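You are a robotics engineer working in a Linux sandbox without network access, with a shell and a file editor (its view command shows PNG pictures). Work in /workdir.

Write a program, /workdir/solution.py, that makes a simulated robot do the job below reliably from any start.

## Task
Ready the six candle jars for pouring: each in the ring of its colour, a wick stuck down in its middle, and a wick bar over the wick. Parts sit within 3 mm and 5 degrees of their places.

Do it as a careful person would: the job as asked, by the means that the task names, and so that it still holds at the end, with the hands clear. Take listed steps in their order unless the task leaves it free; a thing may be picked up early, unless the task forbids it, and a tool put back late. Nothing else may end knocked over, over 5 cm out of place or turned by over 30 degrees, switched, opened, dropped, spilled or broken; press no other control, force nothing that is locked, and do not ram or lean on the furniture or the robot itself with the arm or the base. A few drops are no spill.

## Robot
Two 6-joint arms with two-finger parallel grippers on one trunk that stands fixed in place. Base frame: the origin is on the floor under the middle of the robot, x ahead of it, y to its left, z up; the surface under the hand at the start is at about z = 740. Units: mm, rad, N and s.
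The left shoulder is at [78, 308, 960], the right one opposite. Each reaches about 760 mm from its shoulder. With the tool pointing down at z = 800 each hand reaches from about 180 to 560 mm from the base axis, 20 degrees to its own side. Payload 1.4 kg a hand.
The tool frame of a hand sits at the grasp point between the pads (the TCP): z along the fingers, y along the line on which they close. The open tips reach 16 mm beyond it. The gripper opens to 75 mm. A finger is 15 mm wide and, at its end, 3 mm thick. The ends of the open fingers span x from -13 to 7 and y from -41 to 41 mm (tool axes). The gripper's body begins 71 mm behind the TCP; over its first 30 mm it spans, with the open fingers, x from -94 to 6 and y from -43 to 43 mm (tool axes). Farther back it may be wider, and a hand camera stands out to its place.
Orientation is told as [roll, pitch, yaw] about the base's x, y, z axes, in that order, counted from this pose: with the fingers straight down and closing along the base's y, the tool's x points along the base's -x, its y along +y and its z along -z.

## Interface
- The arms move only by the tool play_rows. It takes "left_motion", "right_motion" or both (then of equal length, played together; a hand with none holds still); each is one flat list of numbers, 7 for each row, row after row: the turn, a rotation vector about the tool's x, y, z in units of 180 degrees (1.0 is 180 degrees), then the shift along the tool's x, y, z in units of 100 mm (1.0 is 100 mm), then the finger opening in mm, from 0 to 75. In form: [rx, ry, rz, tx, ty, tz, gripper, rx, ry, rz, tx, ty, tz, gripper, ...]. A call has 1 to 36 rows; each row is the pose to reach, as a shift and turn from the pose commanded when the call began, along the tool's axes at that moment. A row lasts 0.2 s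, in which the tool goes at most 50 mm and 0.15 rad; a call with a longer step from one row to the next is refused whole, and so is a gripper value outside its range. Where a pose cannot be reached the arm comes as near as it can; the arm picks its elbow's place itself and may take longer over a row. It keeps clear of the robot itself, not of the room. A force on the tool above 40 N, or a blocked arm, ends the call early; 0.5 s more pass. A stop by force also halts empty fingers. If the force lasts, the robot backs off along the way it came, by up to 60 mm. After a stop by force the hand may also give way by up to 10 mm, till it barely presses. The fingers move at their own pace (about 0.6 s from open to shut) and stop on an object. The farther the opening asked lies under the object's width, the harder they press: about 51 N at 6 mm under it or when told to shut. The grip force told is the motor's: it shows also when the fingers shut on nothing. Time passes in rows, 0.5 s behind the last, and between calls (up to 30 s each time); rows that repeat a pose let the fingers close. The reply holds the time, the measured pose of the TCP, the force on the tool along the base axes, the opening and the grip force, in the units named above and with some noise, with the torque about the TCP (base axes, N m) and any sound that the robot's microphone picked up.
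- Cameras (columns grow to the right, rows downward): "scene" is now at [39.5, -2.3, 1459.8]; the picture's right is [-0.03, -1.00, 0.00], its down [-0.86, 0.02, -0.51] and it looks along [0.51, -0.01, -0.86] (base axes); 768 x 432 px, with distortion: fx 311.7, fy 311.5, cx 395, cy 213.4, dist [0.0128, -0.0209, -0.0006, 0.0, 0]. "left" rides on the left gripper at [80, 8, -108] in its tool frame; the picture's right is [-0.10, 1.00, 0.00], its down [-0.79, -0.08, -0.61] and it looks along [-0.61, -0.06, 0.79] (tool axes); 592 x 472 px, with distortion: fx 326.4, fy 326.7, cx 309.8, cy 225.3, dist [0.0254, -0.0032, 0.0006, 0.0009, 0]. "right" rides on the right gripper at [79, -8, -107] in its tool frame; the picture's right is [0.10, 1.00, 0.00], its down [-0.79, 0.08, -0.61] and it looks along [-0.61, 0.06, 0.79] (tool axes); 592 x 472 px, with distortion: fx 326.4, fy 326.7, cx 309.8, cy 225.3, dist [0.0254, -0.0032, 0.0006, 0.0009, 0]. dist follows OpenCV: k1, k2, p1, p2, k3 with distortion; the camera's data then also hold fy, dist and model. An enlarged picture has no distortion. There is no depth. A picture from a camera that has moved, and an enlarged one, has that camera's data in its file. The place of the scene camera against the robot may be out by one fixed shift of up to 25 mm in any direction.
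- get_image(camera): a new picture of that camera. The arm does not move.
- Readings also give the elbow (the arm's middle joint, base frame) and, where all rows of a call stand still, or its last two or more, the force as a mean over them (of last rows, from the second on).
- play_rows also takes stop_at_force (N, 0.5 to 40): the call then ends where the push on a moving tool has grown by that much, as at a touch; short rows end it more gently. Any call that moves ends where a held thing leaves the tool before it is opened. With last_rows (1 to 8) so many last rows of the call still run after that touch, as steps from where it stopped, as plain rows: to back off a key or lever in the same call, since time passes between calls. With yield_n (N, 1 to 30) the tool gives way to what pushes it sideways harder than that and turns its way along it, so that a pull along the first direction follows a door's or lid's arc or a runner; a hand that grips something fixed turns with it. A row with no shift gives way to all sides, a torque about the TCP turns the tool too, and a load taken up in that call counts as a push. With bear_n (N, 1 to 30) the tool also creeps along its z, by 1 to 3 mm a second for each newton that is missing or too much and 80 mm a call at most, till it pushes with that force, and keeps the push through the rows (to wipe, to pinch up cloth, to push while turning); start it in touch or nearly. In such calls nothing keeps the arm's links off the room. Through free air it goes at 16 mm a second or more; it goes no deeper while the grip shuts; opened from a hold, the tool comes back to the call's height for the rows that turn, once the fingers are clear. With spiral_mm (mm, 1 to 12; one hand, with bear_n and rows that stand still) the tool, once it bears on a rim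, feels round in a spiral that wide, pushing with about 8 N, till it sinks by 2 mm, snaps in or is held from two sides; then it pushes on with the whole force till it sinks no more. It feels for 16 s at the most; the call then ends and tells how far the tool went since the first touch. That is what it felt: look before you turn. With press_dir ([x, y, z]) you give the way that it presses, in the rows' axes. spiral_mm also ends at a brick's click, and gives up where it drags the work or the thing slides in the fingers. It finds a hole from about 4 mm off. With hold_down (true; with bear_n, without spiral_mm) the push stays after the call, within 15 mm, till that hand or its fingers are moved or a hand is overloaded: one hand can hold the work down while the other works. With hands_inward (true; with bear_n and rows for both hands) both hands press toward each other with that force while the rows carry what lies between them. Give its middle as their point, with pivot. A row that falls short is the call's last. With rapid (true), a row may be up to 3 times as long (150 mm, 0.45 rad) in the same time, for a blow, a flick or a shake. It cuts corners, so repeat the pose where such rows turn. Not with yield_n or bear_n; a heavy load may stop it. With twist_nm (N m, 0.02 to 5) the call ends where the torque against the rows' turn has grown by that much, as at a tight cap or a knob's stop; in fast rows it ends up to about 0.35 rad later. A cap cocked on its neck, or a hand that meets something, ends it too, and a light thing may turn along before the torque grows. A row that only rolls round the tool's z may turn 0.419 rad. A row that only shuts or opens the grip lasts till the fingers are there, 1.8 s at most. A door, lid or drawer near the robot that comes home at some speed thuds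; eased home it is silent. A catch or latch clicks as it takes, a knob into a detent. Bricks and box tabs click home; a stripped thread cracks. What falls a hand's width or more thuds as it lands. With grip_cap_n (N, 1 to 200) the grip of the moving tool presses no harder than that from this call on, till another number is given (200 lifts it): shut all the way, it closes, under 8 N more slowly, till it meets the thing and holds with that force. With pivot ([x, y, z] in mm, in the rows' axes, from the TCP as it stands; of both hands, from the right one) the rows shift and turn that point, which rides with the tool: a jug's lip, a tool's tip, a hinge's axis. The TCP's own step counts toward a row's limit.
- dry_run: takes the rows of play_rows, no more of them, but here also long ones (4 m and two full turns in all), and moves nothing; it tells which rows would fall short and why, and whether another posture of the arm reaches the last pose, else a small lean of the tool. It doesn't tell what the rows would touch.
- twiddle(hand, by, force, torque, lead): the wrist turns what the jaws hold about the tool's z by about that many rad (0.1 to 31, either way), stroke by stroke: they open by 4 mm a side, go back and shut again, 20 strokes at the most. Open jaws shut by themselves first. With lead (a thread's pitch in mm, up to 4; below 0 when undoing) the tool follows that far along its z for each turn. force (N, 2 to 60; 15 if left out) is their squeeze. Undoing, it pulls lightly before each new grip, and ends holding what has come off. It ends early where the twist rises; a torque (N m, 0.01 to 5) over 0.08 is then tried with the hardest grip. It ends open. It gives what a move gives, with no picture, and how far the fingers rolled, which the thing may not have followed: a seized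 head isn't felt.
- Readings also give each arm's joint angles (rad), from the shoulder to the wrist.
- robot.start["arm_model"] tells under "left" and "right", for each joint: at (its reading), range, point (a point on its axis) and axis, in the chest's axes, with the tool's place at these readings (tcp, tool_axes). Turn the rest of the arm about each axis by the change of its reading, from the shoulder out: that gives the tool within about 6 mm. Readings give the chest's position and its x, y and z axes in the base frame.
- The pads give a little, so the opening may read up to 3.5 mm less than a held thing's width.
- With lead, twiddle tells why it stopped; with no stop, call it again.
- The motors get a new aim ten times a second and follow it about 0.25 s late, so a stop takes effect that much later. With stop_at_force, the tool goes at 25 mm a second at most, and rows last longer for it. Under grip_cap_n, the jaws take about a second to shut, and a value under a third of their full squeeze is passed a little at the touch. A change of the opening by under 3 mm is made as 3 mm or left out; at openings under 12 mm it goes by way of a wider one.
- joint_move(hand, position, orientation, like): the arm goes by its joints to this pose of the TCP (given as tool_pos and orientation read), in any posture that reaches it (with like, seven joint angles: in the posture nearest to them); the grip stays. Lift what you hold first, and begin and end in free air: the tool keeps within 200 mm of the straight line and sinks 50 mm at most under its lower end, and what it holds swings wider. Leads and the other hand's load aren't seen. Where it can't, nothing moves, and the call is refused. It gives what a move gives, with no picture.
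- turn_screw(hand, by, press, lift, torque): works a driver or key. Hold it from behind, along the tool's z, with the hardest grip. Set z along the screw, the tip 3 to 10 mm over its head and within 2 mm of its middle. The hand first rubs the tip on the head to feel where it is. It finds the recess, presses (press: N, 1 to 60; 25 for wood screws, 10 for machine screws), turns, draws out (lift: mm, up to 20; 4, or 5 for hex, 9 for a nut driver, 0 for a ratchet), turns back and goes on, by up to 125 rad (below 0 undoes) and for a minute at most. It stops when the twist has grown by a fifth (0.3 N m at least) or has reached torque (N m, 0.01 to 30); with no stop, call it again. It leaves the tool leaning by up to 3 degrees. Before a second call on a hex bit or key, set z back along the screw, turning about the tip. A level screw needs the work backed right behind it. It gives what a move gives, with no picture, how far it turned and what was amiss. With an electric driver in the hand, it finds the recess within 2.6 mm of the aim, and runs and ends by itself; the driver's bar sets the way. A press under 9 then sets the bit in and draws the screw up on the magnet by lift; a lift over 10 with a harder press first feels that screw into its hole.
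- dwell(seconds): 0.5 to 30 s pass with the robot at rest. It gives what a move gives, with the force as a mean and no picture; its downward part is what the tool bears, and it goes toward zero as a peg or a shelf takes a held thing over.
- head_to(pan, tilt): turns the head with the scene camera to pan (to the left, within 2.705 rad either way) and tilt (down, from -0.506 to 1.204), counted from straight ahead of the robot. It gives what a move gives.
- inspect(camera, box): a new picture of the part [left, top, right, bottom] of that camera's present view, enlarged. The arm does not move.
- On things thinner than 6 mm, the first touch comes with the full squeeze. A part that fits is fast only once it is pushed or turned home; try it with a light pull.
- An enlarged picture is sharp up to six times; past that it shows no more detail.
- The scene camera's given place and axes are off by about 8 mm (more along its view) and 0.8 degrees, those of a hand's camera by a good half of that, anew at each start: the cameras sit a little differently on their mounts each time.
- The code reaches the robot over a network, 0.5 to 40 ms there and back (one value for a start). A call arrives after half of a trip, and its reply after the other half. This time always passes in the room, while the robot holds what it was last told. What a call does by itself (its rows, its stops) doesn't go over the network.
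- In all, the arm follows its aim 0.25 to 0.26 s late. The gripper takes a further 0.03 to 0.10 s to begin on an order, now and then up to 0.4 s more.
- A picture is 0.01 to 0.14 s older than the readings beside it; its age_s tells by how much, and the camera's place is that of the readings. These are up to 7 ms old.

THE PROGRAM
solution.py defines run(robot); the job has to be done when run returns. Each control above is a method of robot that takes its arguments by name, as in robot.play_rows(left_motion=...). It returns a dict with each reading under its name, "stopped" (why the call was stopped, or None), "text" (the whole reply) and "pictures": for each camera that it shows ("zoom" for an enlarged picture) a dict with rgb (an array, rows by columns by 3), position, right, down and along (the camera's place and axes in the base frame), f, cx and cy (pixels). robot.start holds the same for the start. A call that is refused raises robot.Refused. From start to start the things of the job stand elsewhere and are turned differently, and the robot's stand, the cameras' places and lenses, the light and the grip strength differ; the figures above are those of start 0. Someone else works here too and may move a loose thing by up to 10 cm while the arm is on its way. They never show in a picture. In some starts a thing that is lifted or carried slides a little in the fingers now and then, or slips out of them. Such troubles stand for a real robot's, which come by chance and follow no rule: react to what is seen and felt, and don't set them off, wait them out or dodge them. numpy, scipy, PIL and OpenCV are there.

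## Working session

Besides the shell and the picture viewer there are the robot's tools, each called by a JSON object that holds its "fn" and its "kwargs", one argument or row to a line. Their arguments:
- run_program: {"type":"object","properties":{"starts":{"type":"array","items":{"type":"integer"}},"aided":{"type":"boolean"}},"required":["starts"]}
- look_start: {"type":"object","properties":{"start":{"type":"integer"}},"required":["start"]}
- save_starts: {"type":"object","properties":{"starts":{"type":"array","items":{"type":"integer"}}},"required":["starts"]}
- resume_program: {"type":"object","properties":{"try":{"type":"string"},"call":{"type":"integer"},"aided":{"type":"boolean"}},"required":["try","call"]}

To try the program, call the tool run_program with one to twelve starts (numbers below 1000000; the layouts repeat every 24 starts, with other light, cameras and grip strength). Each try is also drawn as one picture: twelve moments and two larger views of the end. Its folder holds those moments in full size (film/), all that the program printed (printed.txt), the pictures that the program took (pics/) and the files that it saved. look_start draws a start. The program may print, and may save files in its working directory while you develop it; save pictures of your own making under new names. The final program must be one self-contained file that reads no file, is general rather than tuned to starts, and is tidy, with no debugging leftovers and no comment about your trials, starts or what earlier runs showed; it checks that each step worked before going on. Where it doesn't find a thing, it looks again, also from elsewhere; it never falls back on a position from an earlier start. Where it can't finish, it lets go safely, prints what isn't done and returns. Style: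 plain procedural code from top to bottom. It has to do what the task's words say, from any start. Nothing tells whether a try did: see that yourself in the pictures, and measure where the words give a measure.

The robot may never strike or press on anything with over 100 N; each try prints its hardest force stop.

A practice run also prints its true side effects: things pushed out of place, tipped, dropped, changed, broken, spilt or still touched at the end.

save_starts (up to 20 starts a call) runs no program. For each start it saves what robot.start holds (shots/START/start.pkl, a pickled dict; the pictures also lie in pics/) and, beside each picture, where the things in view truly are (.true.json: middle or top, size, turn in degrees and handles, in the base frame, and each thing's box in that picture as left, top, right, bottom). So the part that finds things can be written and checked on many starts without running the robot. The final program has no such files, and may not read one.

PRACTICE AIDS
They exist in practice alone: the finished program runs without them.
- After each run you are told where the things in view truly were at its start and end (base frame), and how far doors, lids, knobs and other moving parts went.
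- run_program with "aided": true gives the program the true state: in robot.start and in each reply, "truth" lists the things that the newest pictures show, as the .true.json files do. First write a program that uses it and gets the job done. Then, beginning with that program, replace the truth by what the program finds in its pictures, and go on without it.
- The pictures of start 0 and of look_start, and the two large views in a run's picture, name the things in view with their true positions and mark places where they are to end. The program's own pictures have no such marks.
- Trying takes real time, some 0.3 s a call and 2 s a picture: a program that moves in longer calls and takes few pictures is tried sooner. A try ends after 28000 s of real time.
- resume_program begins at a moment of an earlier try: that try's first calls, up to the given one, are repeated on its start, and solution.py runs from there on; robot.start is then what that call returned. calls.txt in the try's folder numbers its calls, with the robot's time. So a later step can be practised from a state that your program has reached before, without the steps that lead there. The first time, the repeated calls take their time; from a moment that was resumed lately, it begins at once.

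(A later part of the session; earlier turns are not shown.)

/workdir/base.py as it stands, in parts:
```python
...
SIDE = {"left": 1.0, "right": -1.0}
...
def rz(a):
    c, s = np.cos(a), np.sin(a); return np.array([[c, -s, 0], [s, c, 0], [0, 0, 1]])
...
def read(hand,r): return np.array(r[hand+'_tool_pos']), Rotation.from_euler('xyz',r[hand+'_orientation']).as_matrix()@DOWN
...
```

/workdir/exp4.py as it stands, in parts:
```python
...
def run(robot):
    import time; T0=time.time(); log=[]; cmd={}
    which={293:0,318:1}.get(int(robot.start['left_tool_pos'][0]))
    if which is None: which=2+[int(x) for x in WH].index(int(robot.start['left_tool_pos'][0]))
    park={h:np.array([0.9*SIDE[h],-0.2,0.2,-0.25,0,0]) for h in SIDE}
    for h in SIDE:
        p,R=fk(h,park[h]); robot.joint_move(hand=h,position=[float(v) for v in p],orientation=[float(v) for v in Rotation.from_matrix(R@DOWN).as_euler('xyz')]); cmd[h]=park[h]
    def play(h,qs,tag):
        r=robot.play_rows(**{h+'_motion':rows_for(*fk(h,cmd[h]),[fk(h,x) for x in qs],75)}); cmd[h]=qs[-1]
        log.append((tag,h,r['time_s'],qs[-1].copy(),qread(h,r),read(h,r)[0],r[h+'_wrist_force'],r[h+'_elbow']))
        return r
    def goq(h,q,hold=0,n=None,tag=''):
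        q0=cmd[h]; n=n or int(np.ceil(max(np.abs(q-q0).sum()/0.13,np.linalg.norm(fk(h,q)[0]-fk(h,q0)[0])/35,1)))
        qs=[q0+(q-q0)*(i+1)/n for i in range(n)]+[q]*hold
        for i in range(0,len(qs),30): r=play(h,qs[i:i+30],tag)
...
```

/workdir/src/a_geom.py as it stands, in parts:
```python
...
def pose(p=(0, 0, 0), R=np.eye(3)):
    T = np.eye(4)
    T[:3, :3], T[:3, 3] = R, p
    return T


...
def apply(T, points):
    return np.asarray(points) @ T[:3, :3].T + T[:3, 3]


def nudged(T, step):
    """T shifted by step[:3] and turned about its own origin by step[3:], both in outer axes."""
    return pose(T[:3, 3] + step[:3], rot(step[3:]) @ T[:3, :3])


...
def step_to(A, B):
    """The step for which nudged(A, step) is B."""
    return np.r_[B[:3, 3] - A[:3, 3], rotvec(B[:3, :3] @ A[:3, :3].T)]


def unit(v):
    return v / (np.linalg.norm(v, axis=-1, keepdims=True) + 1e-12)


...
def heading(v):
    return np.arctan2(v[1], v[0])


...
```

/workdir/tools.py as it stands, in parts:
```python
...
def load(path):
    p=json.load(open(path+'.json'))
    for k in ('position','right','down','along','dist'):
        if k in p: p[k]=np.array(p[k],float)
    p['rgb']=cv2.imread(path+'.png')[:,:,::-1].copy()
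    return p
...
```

View /workdir/v/a.png

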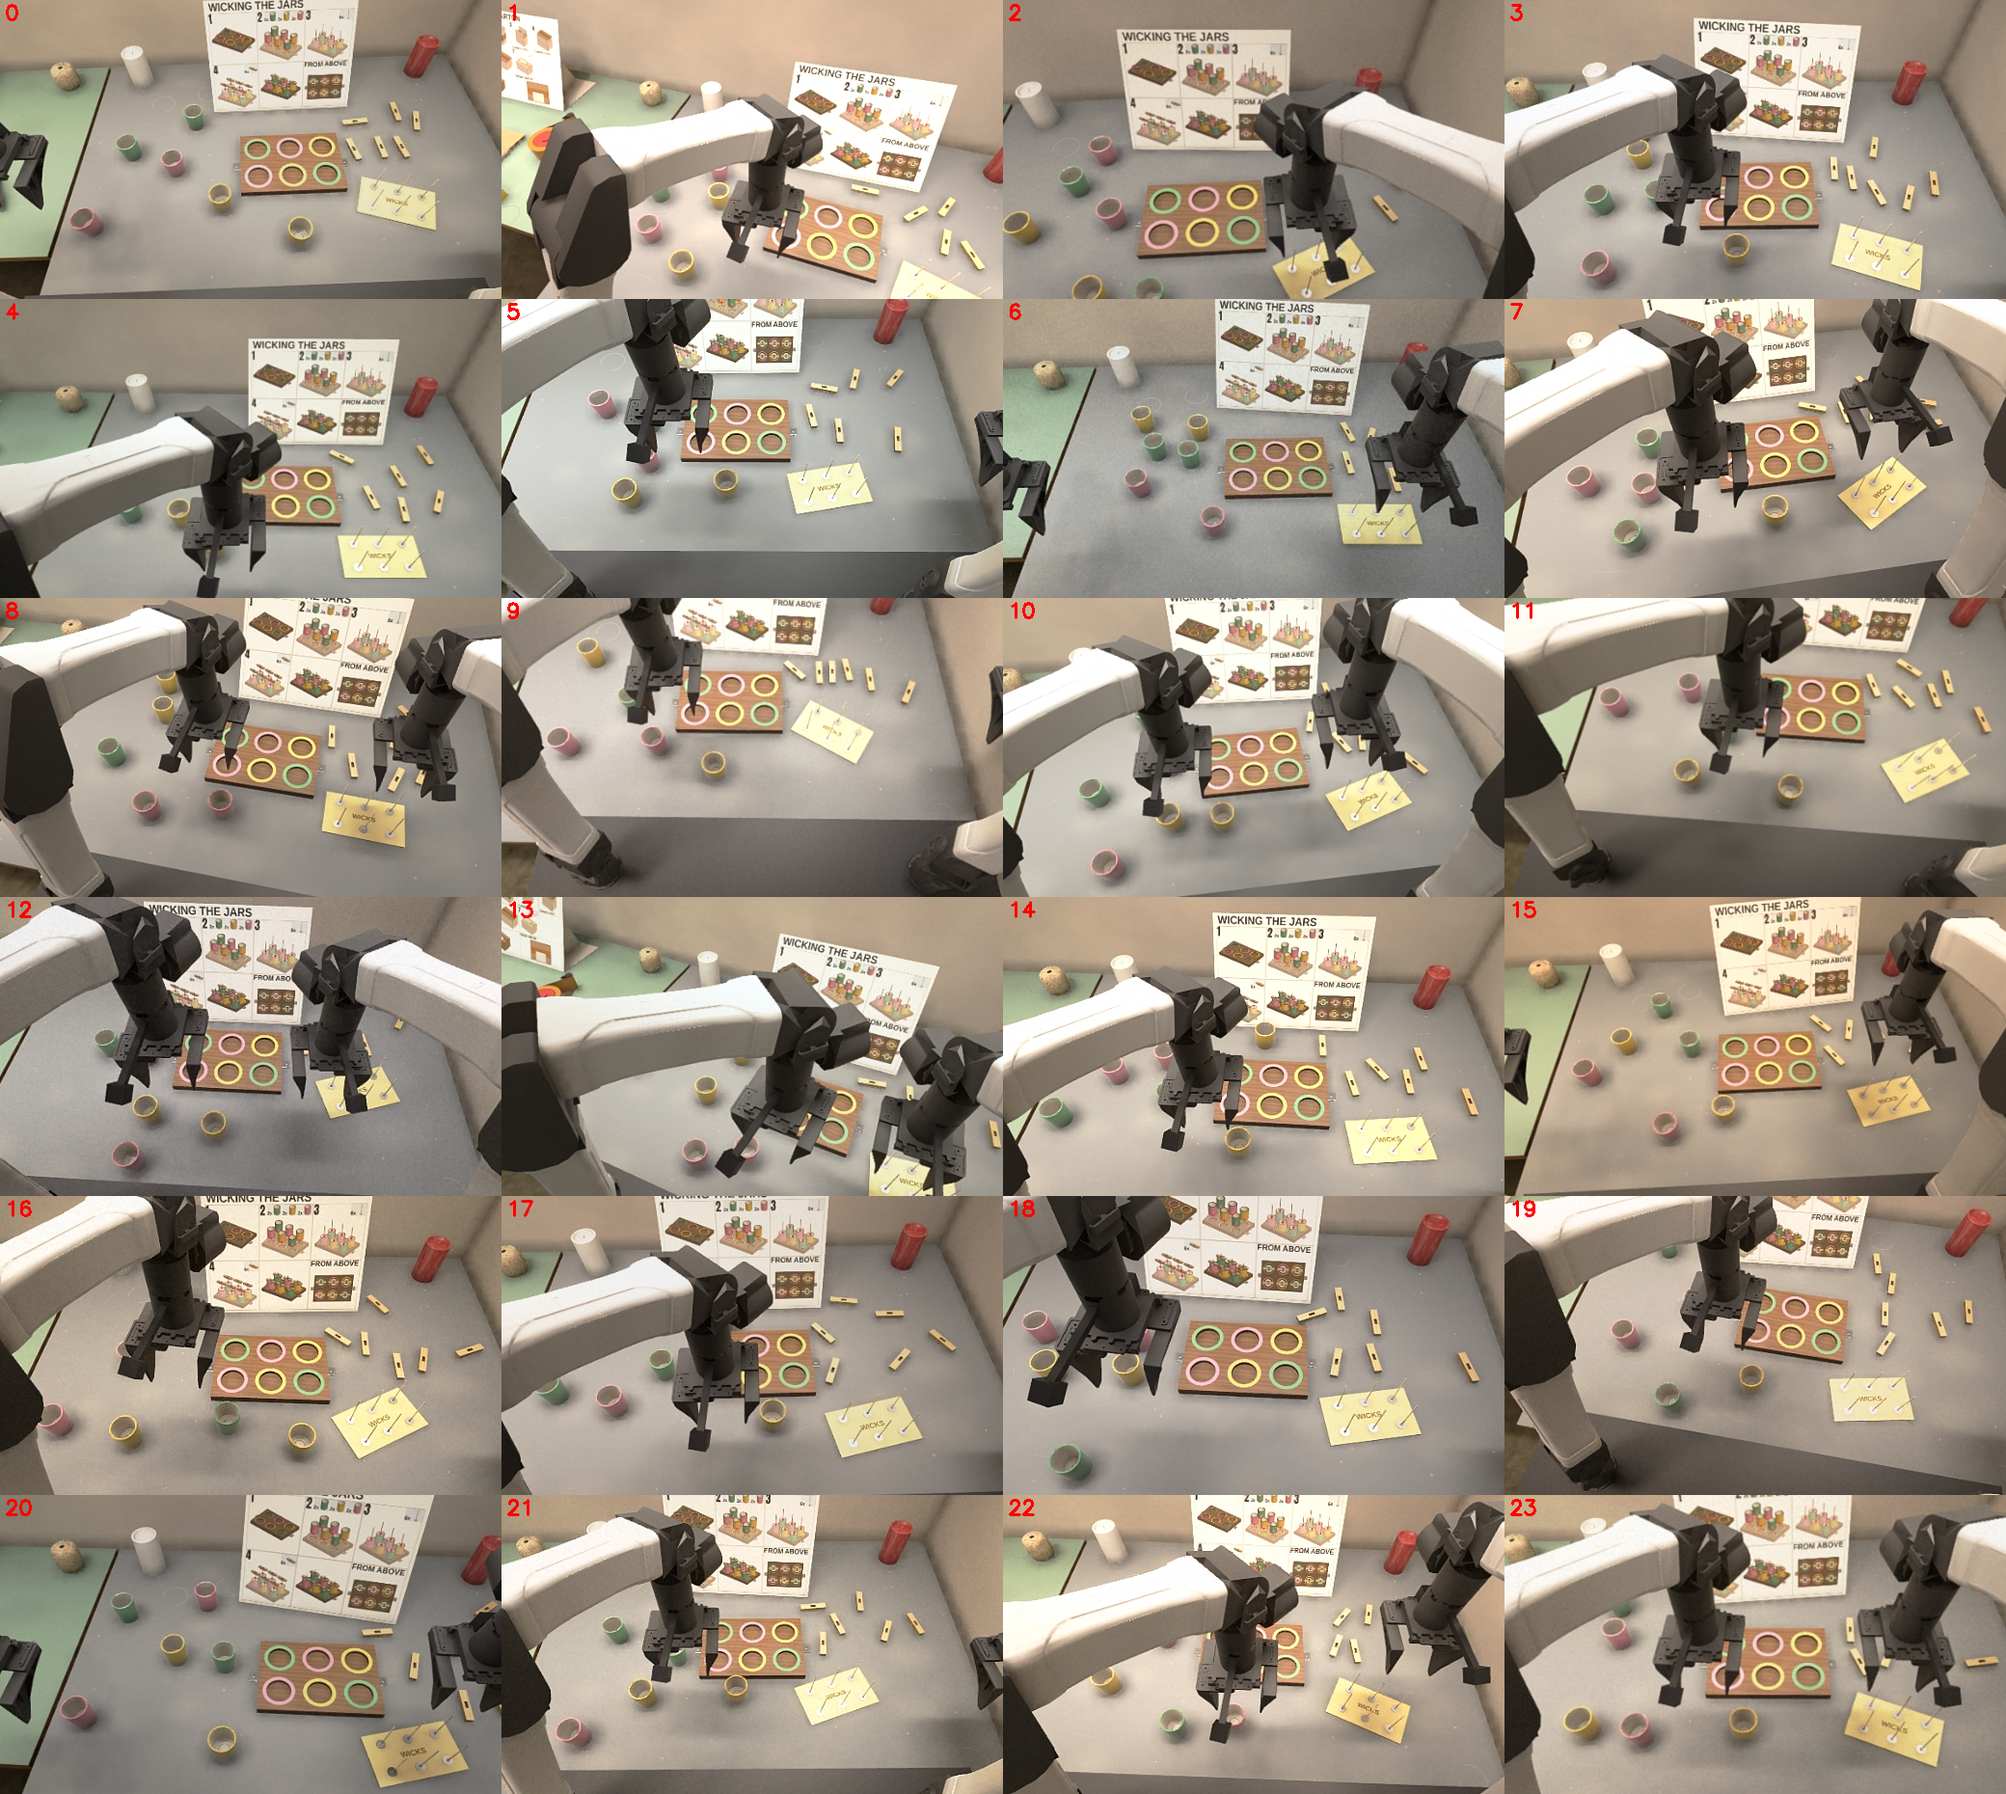

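```bash
cd /workdir/src && cat > b_shapes.py <<'EOF'
# ---------------------------------------------------------------- shapes
# A part's origin is the middle of its underside, the board's the middle of its top.

TABLE = 740.0
BOARD_SIZE, BOARD_TOP = np.array([190.0, 280.0]), 760.0
RINGS = np.array([[x, y, 0] for x in (46.0, -46.0) for y in (92.0, 0.0, -92.0)])
RING_OUTER, POCKET_RADIUS, POCKET_DEPTH = 37.0, 29.0, 10.0
JAR_RADIUS, JAR_BORE, JAR_HEIGHT, JAR_FLOOR = 27.5, 24.5, 60.0, 4.0
TAB_RADIUS, TAB_HEIGHT, WICK_RADIUS, WICK_HEIGHT = 10.0, 1.5, 1.5, 88.0
BAR_HALF, BAR_HEIGHT, BOSS_HALF, BOSS_HEIGHT = np.array([38.0, 8.5]), 14.0, np.array([21.5, 8.0]), 4.0
SLOT_HALF = np.array([8.0, 4.0])
CARD_TOP = 745.0


def circle(radius, z, count):
    a = (np.arange(count) + 0.5) * 2 * np.pi / count
    return np.c_[radius * np.cos(a), radius * np.sin(a), np.full(count, z)]


def prism(radius, low, high, count=16):
    return np.vstack([circle(radius, low, count), circle(radius, high, count)])


def block(half, low, high):
    return np.array([[x * half[0], y * half[1], z] for x in (-1, 1) for y in (-1, 1) for z in (low, high)])


# The corners of each shape's convex pieces.
PIECES = {
    "jar": [prism(JAR_RADIUS, 0, JAR_HEIGHT, 24)],
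    "wick": [prism(TAB_RADIUS, 0, TAB_HEIGHT, 12), prism(WICK_RADIUS, 0, WICK_HEIGHT, 4)],
    "bar": [block(BAR_HALF, BOSS_HEIGHT, BAR_HEIGHT), block(BOSS_HALF, 0, BOSS_HEIGHT)],
    "board": [block(BOARD_SIZE / 2, TABLE - BOARD_TOP, 0)],
}


def hand_pieces(hand, width):
    """Both fingers, the gripper's body, its motor, the camera's stalk and the camera, in tool axes."""
    profile = [(6, 16, 2.5), (-3, 15, 2.5), (6, 0, 5), (-18, 0, 5), (6, -64, 26), (-60, -44, 12), (-80, -64, 12)]
    fingers = [np.array([[x, side * (width / 2 + t), z] for x, z, thick in profile for t in (0, thick)])
               for side in (-1, 1)]
    y = 8 * SIDE[hand]
    camera = np.array([[x, y + t, z] for x, z in ((100, -124), (86, -106), (66, -120), (84, -138)) for t in (-14, 14)])
    return fingers + [block((50, 43), -95, -58) + [-44, 0, 0], prism(30, -190, -93, 8) + [-44, 0, 0],
                      block((45, 10), -132, -116) + [30, y, 0], camera]


def round_edge(radius, z, up, outward, eye, count):
    """Points and tangents of the circle between a flat face (up: +-1) and a round one (outward: +-1)."""
    points, radial = circle(radius, z, count), circle(1, 0, count)
    view = unit(eye - points)
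    seen = (up * view[:, 2] > 0.03) | ((outward > 0) & ((radial * view).sum(1) > 0.1))
    return points[seen], np.cross(EZ, radial)[seen]


def straight_edge(a, b, spacing=3.0):
    count = max(3, int(np.linalg.norm(b - a) / spacing))
    return a + np.outer((np.arange(count) + 1) / (count + 1), b - a), np.tile(unit(b - a), (count, 1))


def flanks(radius, low, high, eye):
    """The two lines along which a cylinder stands out against its background."""
    spread = np.arccos(min(1.0, radius / np.hypot(eye[0], eye[1])))
    feet = [radius * rz(heading(eye) + side * spread)[:, 0] for side in (-1, 1)]
    return [straight_edge(foot + low * EZ, foot + high * EZ) for foot in feet]


def block_edges(half, low, high, eye, top_only=False):
    corners = block(half, low, high)
    facing = [[eye[k] < corners[0, k] - 3, eye[k] > corners[7, k] + 3] for k in range(3)]
    edges = []
    for i in range(8):
        bits = (i >> 2, i >> 1 & 1, i & 1)
        for k in range(3):
            if not bits[k] and any(facing[m][bits[m]] for m in range(3) if m != k):
                if not top_only or (bits[2] and facing[2][1]):
                    edges.append(straight_edge(corners[i], corners[i + (4 >> k)], min(3.0, half[0] / 3)))
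    return edges


def outline(kind, eye):
    """Points and tangents of the edges that a shape shows to an eye, all in the shape's own axes."""
    if kind == "jar":
        edges = [round_edge(JAR_RADIUS, JAR_HEIGHT, 1, 1, eye, 48), round_edge(JAR_BORE, JAR_HEIGHT, 1, -1, eye, 48),
                 round_edge(JAR_RADIUS, 0, -1, 1, eye, 36)] + flanks(JAR_RADIUS, 0, JAR_HEIGHT, eye)
    elif kind == "wick":
        edges = [round_edge(TAB_RADIUS, TAB_HEIGHT / 2, np.sign(eye[2]), 1, eye, 32)]
        edges += flanks(WICK_RADIUS, 10, WICK_HEIGHT, eye)
    elif kind == "bar":
        edges = block_edges(BAR_HALF, BOSS_HEIGHT, BAR_HEIGHT, eye) + block_edges(SLOT_HALF, 0, BAR_HEIGHT, eye, True)
    elif kind == "ring":
        edges = [round_edge(RING_OUTER, 0, 1, -1, eye, 48), round_edge(POCKET_RADIUS, 0, 1, -1, eye, 48)]
    else:
        rings = [(middle, outline("ring", eye - middle)) for middle in RINGS]
        edges = [(points[::2] + middle, tangents[::2]) for middle, (points, tangents) in rings]
    return np.vstack([e[0] for e in edges]), np.vstack([e[1] for e in edges])


EOF
cat > c_vision.py <<'EOF'
# ---------------------------------------------------------------- pictures and edge fitting

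def make_view(picture):
    """A picture with its camera, and its edges as double-angle vectors of at most unit length."""
    axes = Rotation.from_matrix(np.array([picture[k] for k in ("right", "down", "along")], float).T).as_matrix()
    rgb = cv2.GaussianBlur(np.asarray(picture["rgb"], np.float32), (0, 0), 0.7)
    gx, gy = (cv2.Scharr(rgb, -1, dx, 1 - dx) / 32 for dx in (1, 0))
    edges = np.dstack([(gx * gx - gy * gy).sum(2), 2 * (gx * gy).sum(2)])
    power = np.hypot(edges[..., 0], edges[..., 1])
    noise = 6 * np.median(power) + 4
    edges /= (cv2.dilate(power, np.ones((3, 3))) + noise)[..., None]
    return SimpleNamespace(
        given=pose(picture["position"], axes), camera=pose(picture["position"], axes), rgb=rgb, edges=edges,
        noise=np.sqrt(noise), masked=np.zeros(power.shape, np.uint8), dist=picture.get("dist"),
        focal=np.array([picture["f"], picture.get("fy") or picture["f"]]), middle=np.array([picture["cx"], picture["cy"]]))


def project(view, points):
    v = (points - view.camera[:3, 3]) @ view.camera[:3, :3]
    n = v[..., :2] / np.maximum(v[..., 2:], 5.0)
    if view.dist is not None:
        k1, k2, p1, p2 = view.dist[:4]
        x, y = np.clip(n[..., 0], -1.5, 1.5), np.clip(n[..., 1], -1.5, 1.5)
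        r2 = x * x + y * y
        n = n * (1 + k1 * r2 + k2 * r2 * r2)[..., None] + np.stack(
            [2 * p1 * x * y + p2 * (r2 + 2 * x * x), p1 * (r2 + 2 * y * y) + 2 * p2 * x * y], -1)
    return n * view.focal + view.middle


def sample(image, pixels):
    """The image at an array of pixel positions; zero outside it."""
    grid = np.asarray(pixels, np.float32)
    values = cv2.remap(image, grid.reshape(-1, grid.shape[-2], 2), None, cv2.INTER_LINEAR)
    return values.reshape(grid.shape[:-1] + image.shape[2:])


def cover(view, pieces, margin=3):
    """Mask of the picture's pixels that these convex pieces cover."""
    mask = np.zeros(view.masked.shape, np.uint8)
    for corners in pieces:
        if ((corners - view.camera[:3, 3]) @ view.camera[:3, 2]).min() > 10:
            hull = cv2.convexHull(np.clip(project(view, corners), -4000, 4000).astype(np.int32))
            cv2.fillConvexPoly(mask, hull, 1)
    return cv2.dilate(mask, np.ones((2 * margin + 1,) * 2, np.uint8))


def visible_outline(view, kind, T, hidden):
    """The outline in the shape's own axes, without what is off the picture or hidden."""
    points, tangents = outline(kind, apply(inv(T), view.camera[:3, 3]))
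    if len(points) == 0:
        return points, tangents
    free = cv2.copyMakeBorder(1 - hidden[4:-4, 4:-4], 4, 4, 4, 4, cv2.BORDER_CONSTANT).astype(np.float32)
    seen = sample(free, project(view, apply(T, points))) > 0.5
    return points[seen], tangents[seen]


def image_outline(view, points, tangents):
    """Pixels and unit normals of an outline."""
    pixels = project(view, points)
    along = unit(project(view, points + 0.3 * tangents) - pixels)
    return pixels, along[..., ::-1] * [1, -1]


def shift_rates(view, points, normals, T, spread):
    """How many pixels each edge point moves across its edge for each column of spread."""
    pixels = project(view, points)
    moves = spread[:3].T[:, None] + np.cross(spread[3:].T[:, None], points - T[:3, 3])
    return (((project(view, points + 1e-3 * moves) - pixels) * normals).sum(-1) * 1e3).T


def search(view, kind, T, spread, hidden):
    """Coarse to fine, the w for which the outline at nudged(T, spread @ w) lies best on edges."""
    rng, size = np.random.default_rng(0), spread.shape[1]
    local, local_tangents = visible_outline(view, kind, T, np.zeros_like(hidden))
    if len(local) < 12:
        return np.zeros(size)
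    keep = rng.permutation(len(local))[:140]
    arms, tangents = local[keep] @ T[:3, :3].T, local_tangents[keep] @ T[:3, :3].T
    rates = shift_rates(view, arms + T[:3, 3], image_outline(view, arms + T[:3, 3], tangents)[1], T, spread)
    metric = rates.T @ rates / len(rates)
    reach = np.sqrt(np.clip(np.linalg.eigvalsh(metric), 0, None))
    blur = 1.0
    while np.prod(np.maximum(1, 2.5 * reach / blur)) > 1500:
        blur *= 1.3
    edges = view.edges * (1 - hidden[..., None])
    w = np.vstack([np.zeros(size), rng.uniform(-2.2, 2.2, (1500, size))])
    while True:
        steps = w @ spread.T
        turns = Rotation.from_rotvec(steps[:, 3:]).as_matrix().transpose(0, 2, 1)
        pixels, n = image_outline(view, arms @ turns + (T[:3, 3] + steps[:, :3])[:, None], tangents @ turns)
        found = sample(cv2.GaussianBlur(edges, (0, 0), blur) * max(1.0, blur / 1.2), pixels)
        score = (found[..., 0] * (n[..., 0] ** 2 - n[..., 1] ** 2) + found[..., 1] * 2 * n[..., 0] * n[..., 1]).mean(1)
        w = w[np.argsort(0.004 * (w * w).sum(1) - score)[:25]]
        if blur < 0.8:
            return w[0]
        jitter = np.linalg.cholesky(np.linalg.inv(4 * np.eye(size) + metric / blur ** 2))
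        w = np.vstack([w, np.repeat(w, 24, axis=0) + rng.normal(0, 0.8, (600, size)) @ jitter.T])
        blur *= 0.65


def edge_offsets(view, pixels, normals, reach):
    """How far along each normal the nearest clear edge lies, in pixels; NaN where there is none."""
    s = np.arange(-reach - 1, reach + 1.01, 0.25)
    line = pixels[:, None] + normals[:, None] * s[:, None]
    colours = sample(view.rgb, line)
    slope = np.linalg.norm(colours[:, 4:] - colours[:, :-4], axis=2)
    s, found = s[2:-2], sample(view.edges, line)[:, 2:-2]
    double = np.c_[normals[:, 0] ** 2 - normals[:, 1] ** 2, 2 * normals[:, 0] * normals[:, 1]]
    aligned = (found * double[:, None]).sum(2) > 0.3
    peak = aligned[:, 2:-2] & (slope[:, 2:-2] >= np.max([slope[:, k:k + len(s) - 4] for k in range(5)], axis=0))
    merit = np.where(peak, np.sqrt(slope[:, 2:-2]) / (1 + (s[2:-2] / reach) ** 2), 0)
    best, rows = merit.argmax(1) + 2, np.arange(len(pixels))
    weight = np.clip(slope - 0.7 * slope[rows, best][:, None], 0, None) * (np.abs(s - s[best][:, None]) < 1.1) + 1e-9
    return np.where(merit.max(1) > 0, (weight * s).sum(1) / weight.sum(1), np.nan)


def fit(view, kind, T, spread, hidden=None):
    """Fits a shape to the picture's edges, near T.

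    The columns of spread are the steps by which it may be off. The result has the pose, the number
    of edge points in view, the share of them that lie on an edge, and the fit's information matrix.
    """
    hidden = view.masked if hidden is None else view.masked | hidden
    w = search(view, kind, T, spread, hidden)
    for reach in (3.0, 2.0, 1.5, 1.5, 1.5):
        at = nudged(T, spread @ w)
        local, tangents = visible_outline(view, kind, at, hidden)
        if len(local) < 12:
            return SimpleNamespace(pose=T, count=0, support=0.0, information=np.zeros((6, 6)))
        points = apply(at, local)
        pixels, normals = image_outline(view, points, tangents @ at[:3, :3].T)
        offsets = np.nan_to_num(edge_offsets(view, pixels, normals, reach), nan=99.0)
        weight = (offsets < 9) / (1 + (offsets / (0.4 * reach)) ** 2)
        rates = shift_rates(view, points, normals, at, np.eye(6))
        information = rates.T @ (rates * weight[:, None])
        pull = spread.T @ rates.T @ (weight * offsets) - w
        w = w + np.linalg.solve(spread.T @ information @ spread + np.eye(len(w)), pull)
    return SimpleNamespace(pose=nudged(T, spread @ w), count=len(local), support=np.mean(np.abs(offsets) < 1.0),
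                           information=information)


def leeway(shift, turn=0.0, axes=np.eye(3)):
    """A spread for fit: how far a pose may be off along and about three axes."""
    sizes = np.r_[np.broadcast_to(shift, 3), np.broadcast_to(turn, 3)]
    return (np.kron(np.eye(2), axes) * sizes)[:, sizes > 0]


EOF
cd /workdir && cat > dev.py <<'EOF'
import glob,json,pickle,time,sys,os
def source(): return ''.join(open(f).read() for f in sorted(glob.glob('/workdir/src/[a-z]_*.py')))
exec(compile(source(),'sol','exec'))
np.set_printoptions(precision=2,suppress=True,linewidth=190)
def loadpic(path):
    p=json.load(open(path+'.json')); p['rgb']=cv2.imread(path+'.png')[:,:,::-1].copy(); return p
def draw(view,items,scale=2,crop=None,raw=None):
    im=(view.rgb if raw is None else raw).clip(0,255).astype(np.uint8)[:,:,::-1].copy()
    im[view.masked>0]=im[view.masked>0]//2+np.uint8([60,0,0])
    im=cv2.resize(im,None,fx=scale,fy=scale,interpolation=cv2.INTER_CUBIC); allp=[]
    for it in items:
        kind,T=it[:2]; hid=view.masked if len(it)<3 or it[2] is None else view.masked|it[2]
        l,t=visible_outline(view,kind,T,hid)
        if not len(l): continue
        px,n=image_outline(view,apply(T,l),t@T[:3,:3].T); o=edge_offsets(view,px,n,1.5); allp.append(px)
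        for p,k in zip((px+.5)*scale-.5,o): cv2.circle(im,tuple(int(v*16) for v in p),20,(0,255,0) if abs(k)<1 else (0,0,255),-1,cv2.LINE_AA,4)
    if crop and allp:
        a=np.vstack(allp); lo=np.maximum(0,(a.min(0)-crop)*scale).astype(int); hi=((a.max(0)+crop)*scale).astype(int); im=im[lo[1]:hi[1],lo[0]:hi[0]]
    return im
def sheet(ims,out,cols,w,h=None):
    h=h or int(w*.8); cells=[]
    for im in ims:
        lab=None
        if isinstance(im,tuple): im,lab=im
        s=min(w/im.shape[1],h/im.shape[0]); m=cv2.resize(im,None,fx=s,fy=s,interpolation=cv2.INTER_AREA)[:h,:w]
        c=np.zeros((h,w,3),np.uint8); c[:m.shape[0],:m.shape[1]]=m
        if lab: cv2.putText(c,lab,(3,14),0,.5,(0,0,0),3); cv2.putText(c,lab,(3,14),0,.5,(0,255,255),1)
        cells.append(c)
    while len(cells)%cols: cells.append(np.zeros((h,w,3),np.uint8))
    cv2.imwrite(out,np.vstack([np.hstack(cells[i:i+cols]) for i in range(0,len(cells),cols)]))
EOF
cat > t1.py <<'EOF'
from dev import *
import base
L=pickle.load(open('runs/006_start0/log.pkl','rb')); B=pose([524,-113,760]); ims=[]
old=pickle.load(open('v/006_start0.pkl','rb')); k=0
for h,r in L:
    if h=='scene': continue
    v=make_view(r['pictures'][h]); T=pose(*base.read(h,r)); o=old[k]; k+=1
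    if k%3: continue
    v.masked=cover(v,[apply(T,p) for p in hand_pieces(h,75)[:3]],6)
    t=time.time()
    d=B[:3,3]-v.camera[:3,3]
    sp=leeway(8,3*DEG); sp[:3,3:]=np.cross(sp[3:,3:].T,d).T
    f=fit(v,'board',B,sp); t=time.time()-t
    rel=inv(f.pose)@v.camera; relold=inv(pose([535,-117,760]))@pose(o[5],o[6])
    print(h,f.count,round(f.support,2),step_to(relold,rel)*[1,1,1,57,57,57],round(t,2))
    ims.append(draw(v,[('board',f.pose)],1))
sheet(ims[::2][:9],'v/a.png',3,592)
EOF
python3 t1.py
```

```text
left 288 0.99 [-0.11 -0.06 -0.24 -0.01 -0.01  0.02] 0.14
left 270 0.96 [ 0.01 -0.02 -0.45 -0.04 -0.02  0.01] 0.11
left 288 0.99 [ 0.03 -0.07 -0.25 -0.01 -0.01  0.  ] 0.1
left 288 1.0 [ 0.25 -0.17 -0.75 -0.04 -0.04 -0.01] 0.11
left 272 1.0 [ 0.18 -0.19 -0.26  0.02 -0.01  0.01] 0.11
left 224 0.93 [ 0.17  0.26 -0.5  -0.06 -0.01 -0.04] 0.11
left 273 1.0 [-0.05 -0.04 -0.44  0.   -0.04 -0.01] 0.11
left 270 0.99 [ 0.31  0.09 -0.05 -0.01  0.04 -0.01] 0.11
left 247 0.96 [-0.08 -0.08 -0.2  -0.   -0.03  0.02] 0.11
left 288 0.99 [-0.08 -0.11 -0.39 -0.03 -0.01  0.02] 0.11
right 210 0.99 [-0.56  0.24 -0.79  0.02 -0.11 -0.06] 0.11
right 259 0.97 [-0.85  0.3  -0.81 -0.04 -0.17 -0.03] 0.11
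right 276 0.97 [-0.01  0.58 -0.55 -0.08 -0.04 -0.06] 0.11
right 285 1.0 [ 0.09  0.31 -0.6  -0.04 -0.05 -0.04] 0.11
right 282 0.94 [-0.    0.24 -0.5  -0.04 -0.05 -0.03] 0.11
right 282 0.97 [-0.02  0.25 -0.07 -0.03 -0.01 -0.03] 0.11
right 257 0.95 [-0.17  0.18 -0.28 -0.03 -0.04 -0.01] 0.1
right 288 1.0 [ 0.69  0.24 -0.59 -0.04 -0.02 -0.07] 0.1
right 288 1.0 [-0.18  0.31 -0.45  0.03 -0.03 -0.03] 0.1
right 288 0.99 [-0.08  0.35 -0.64  0.04 -0.04 -0.02] 0.11
```

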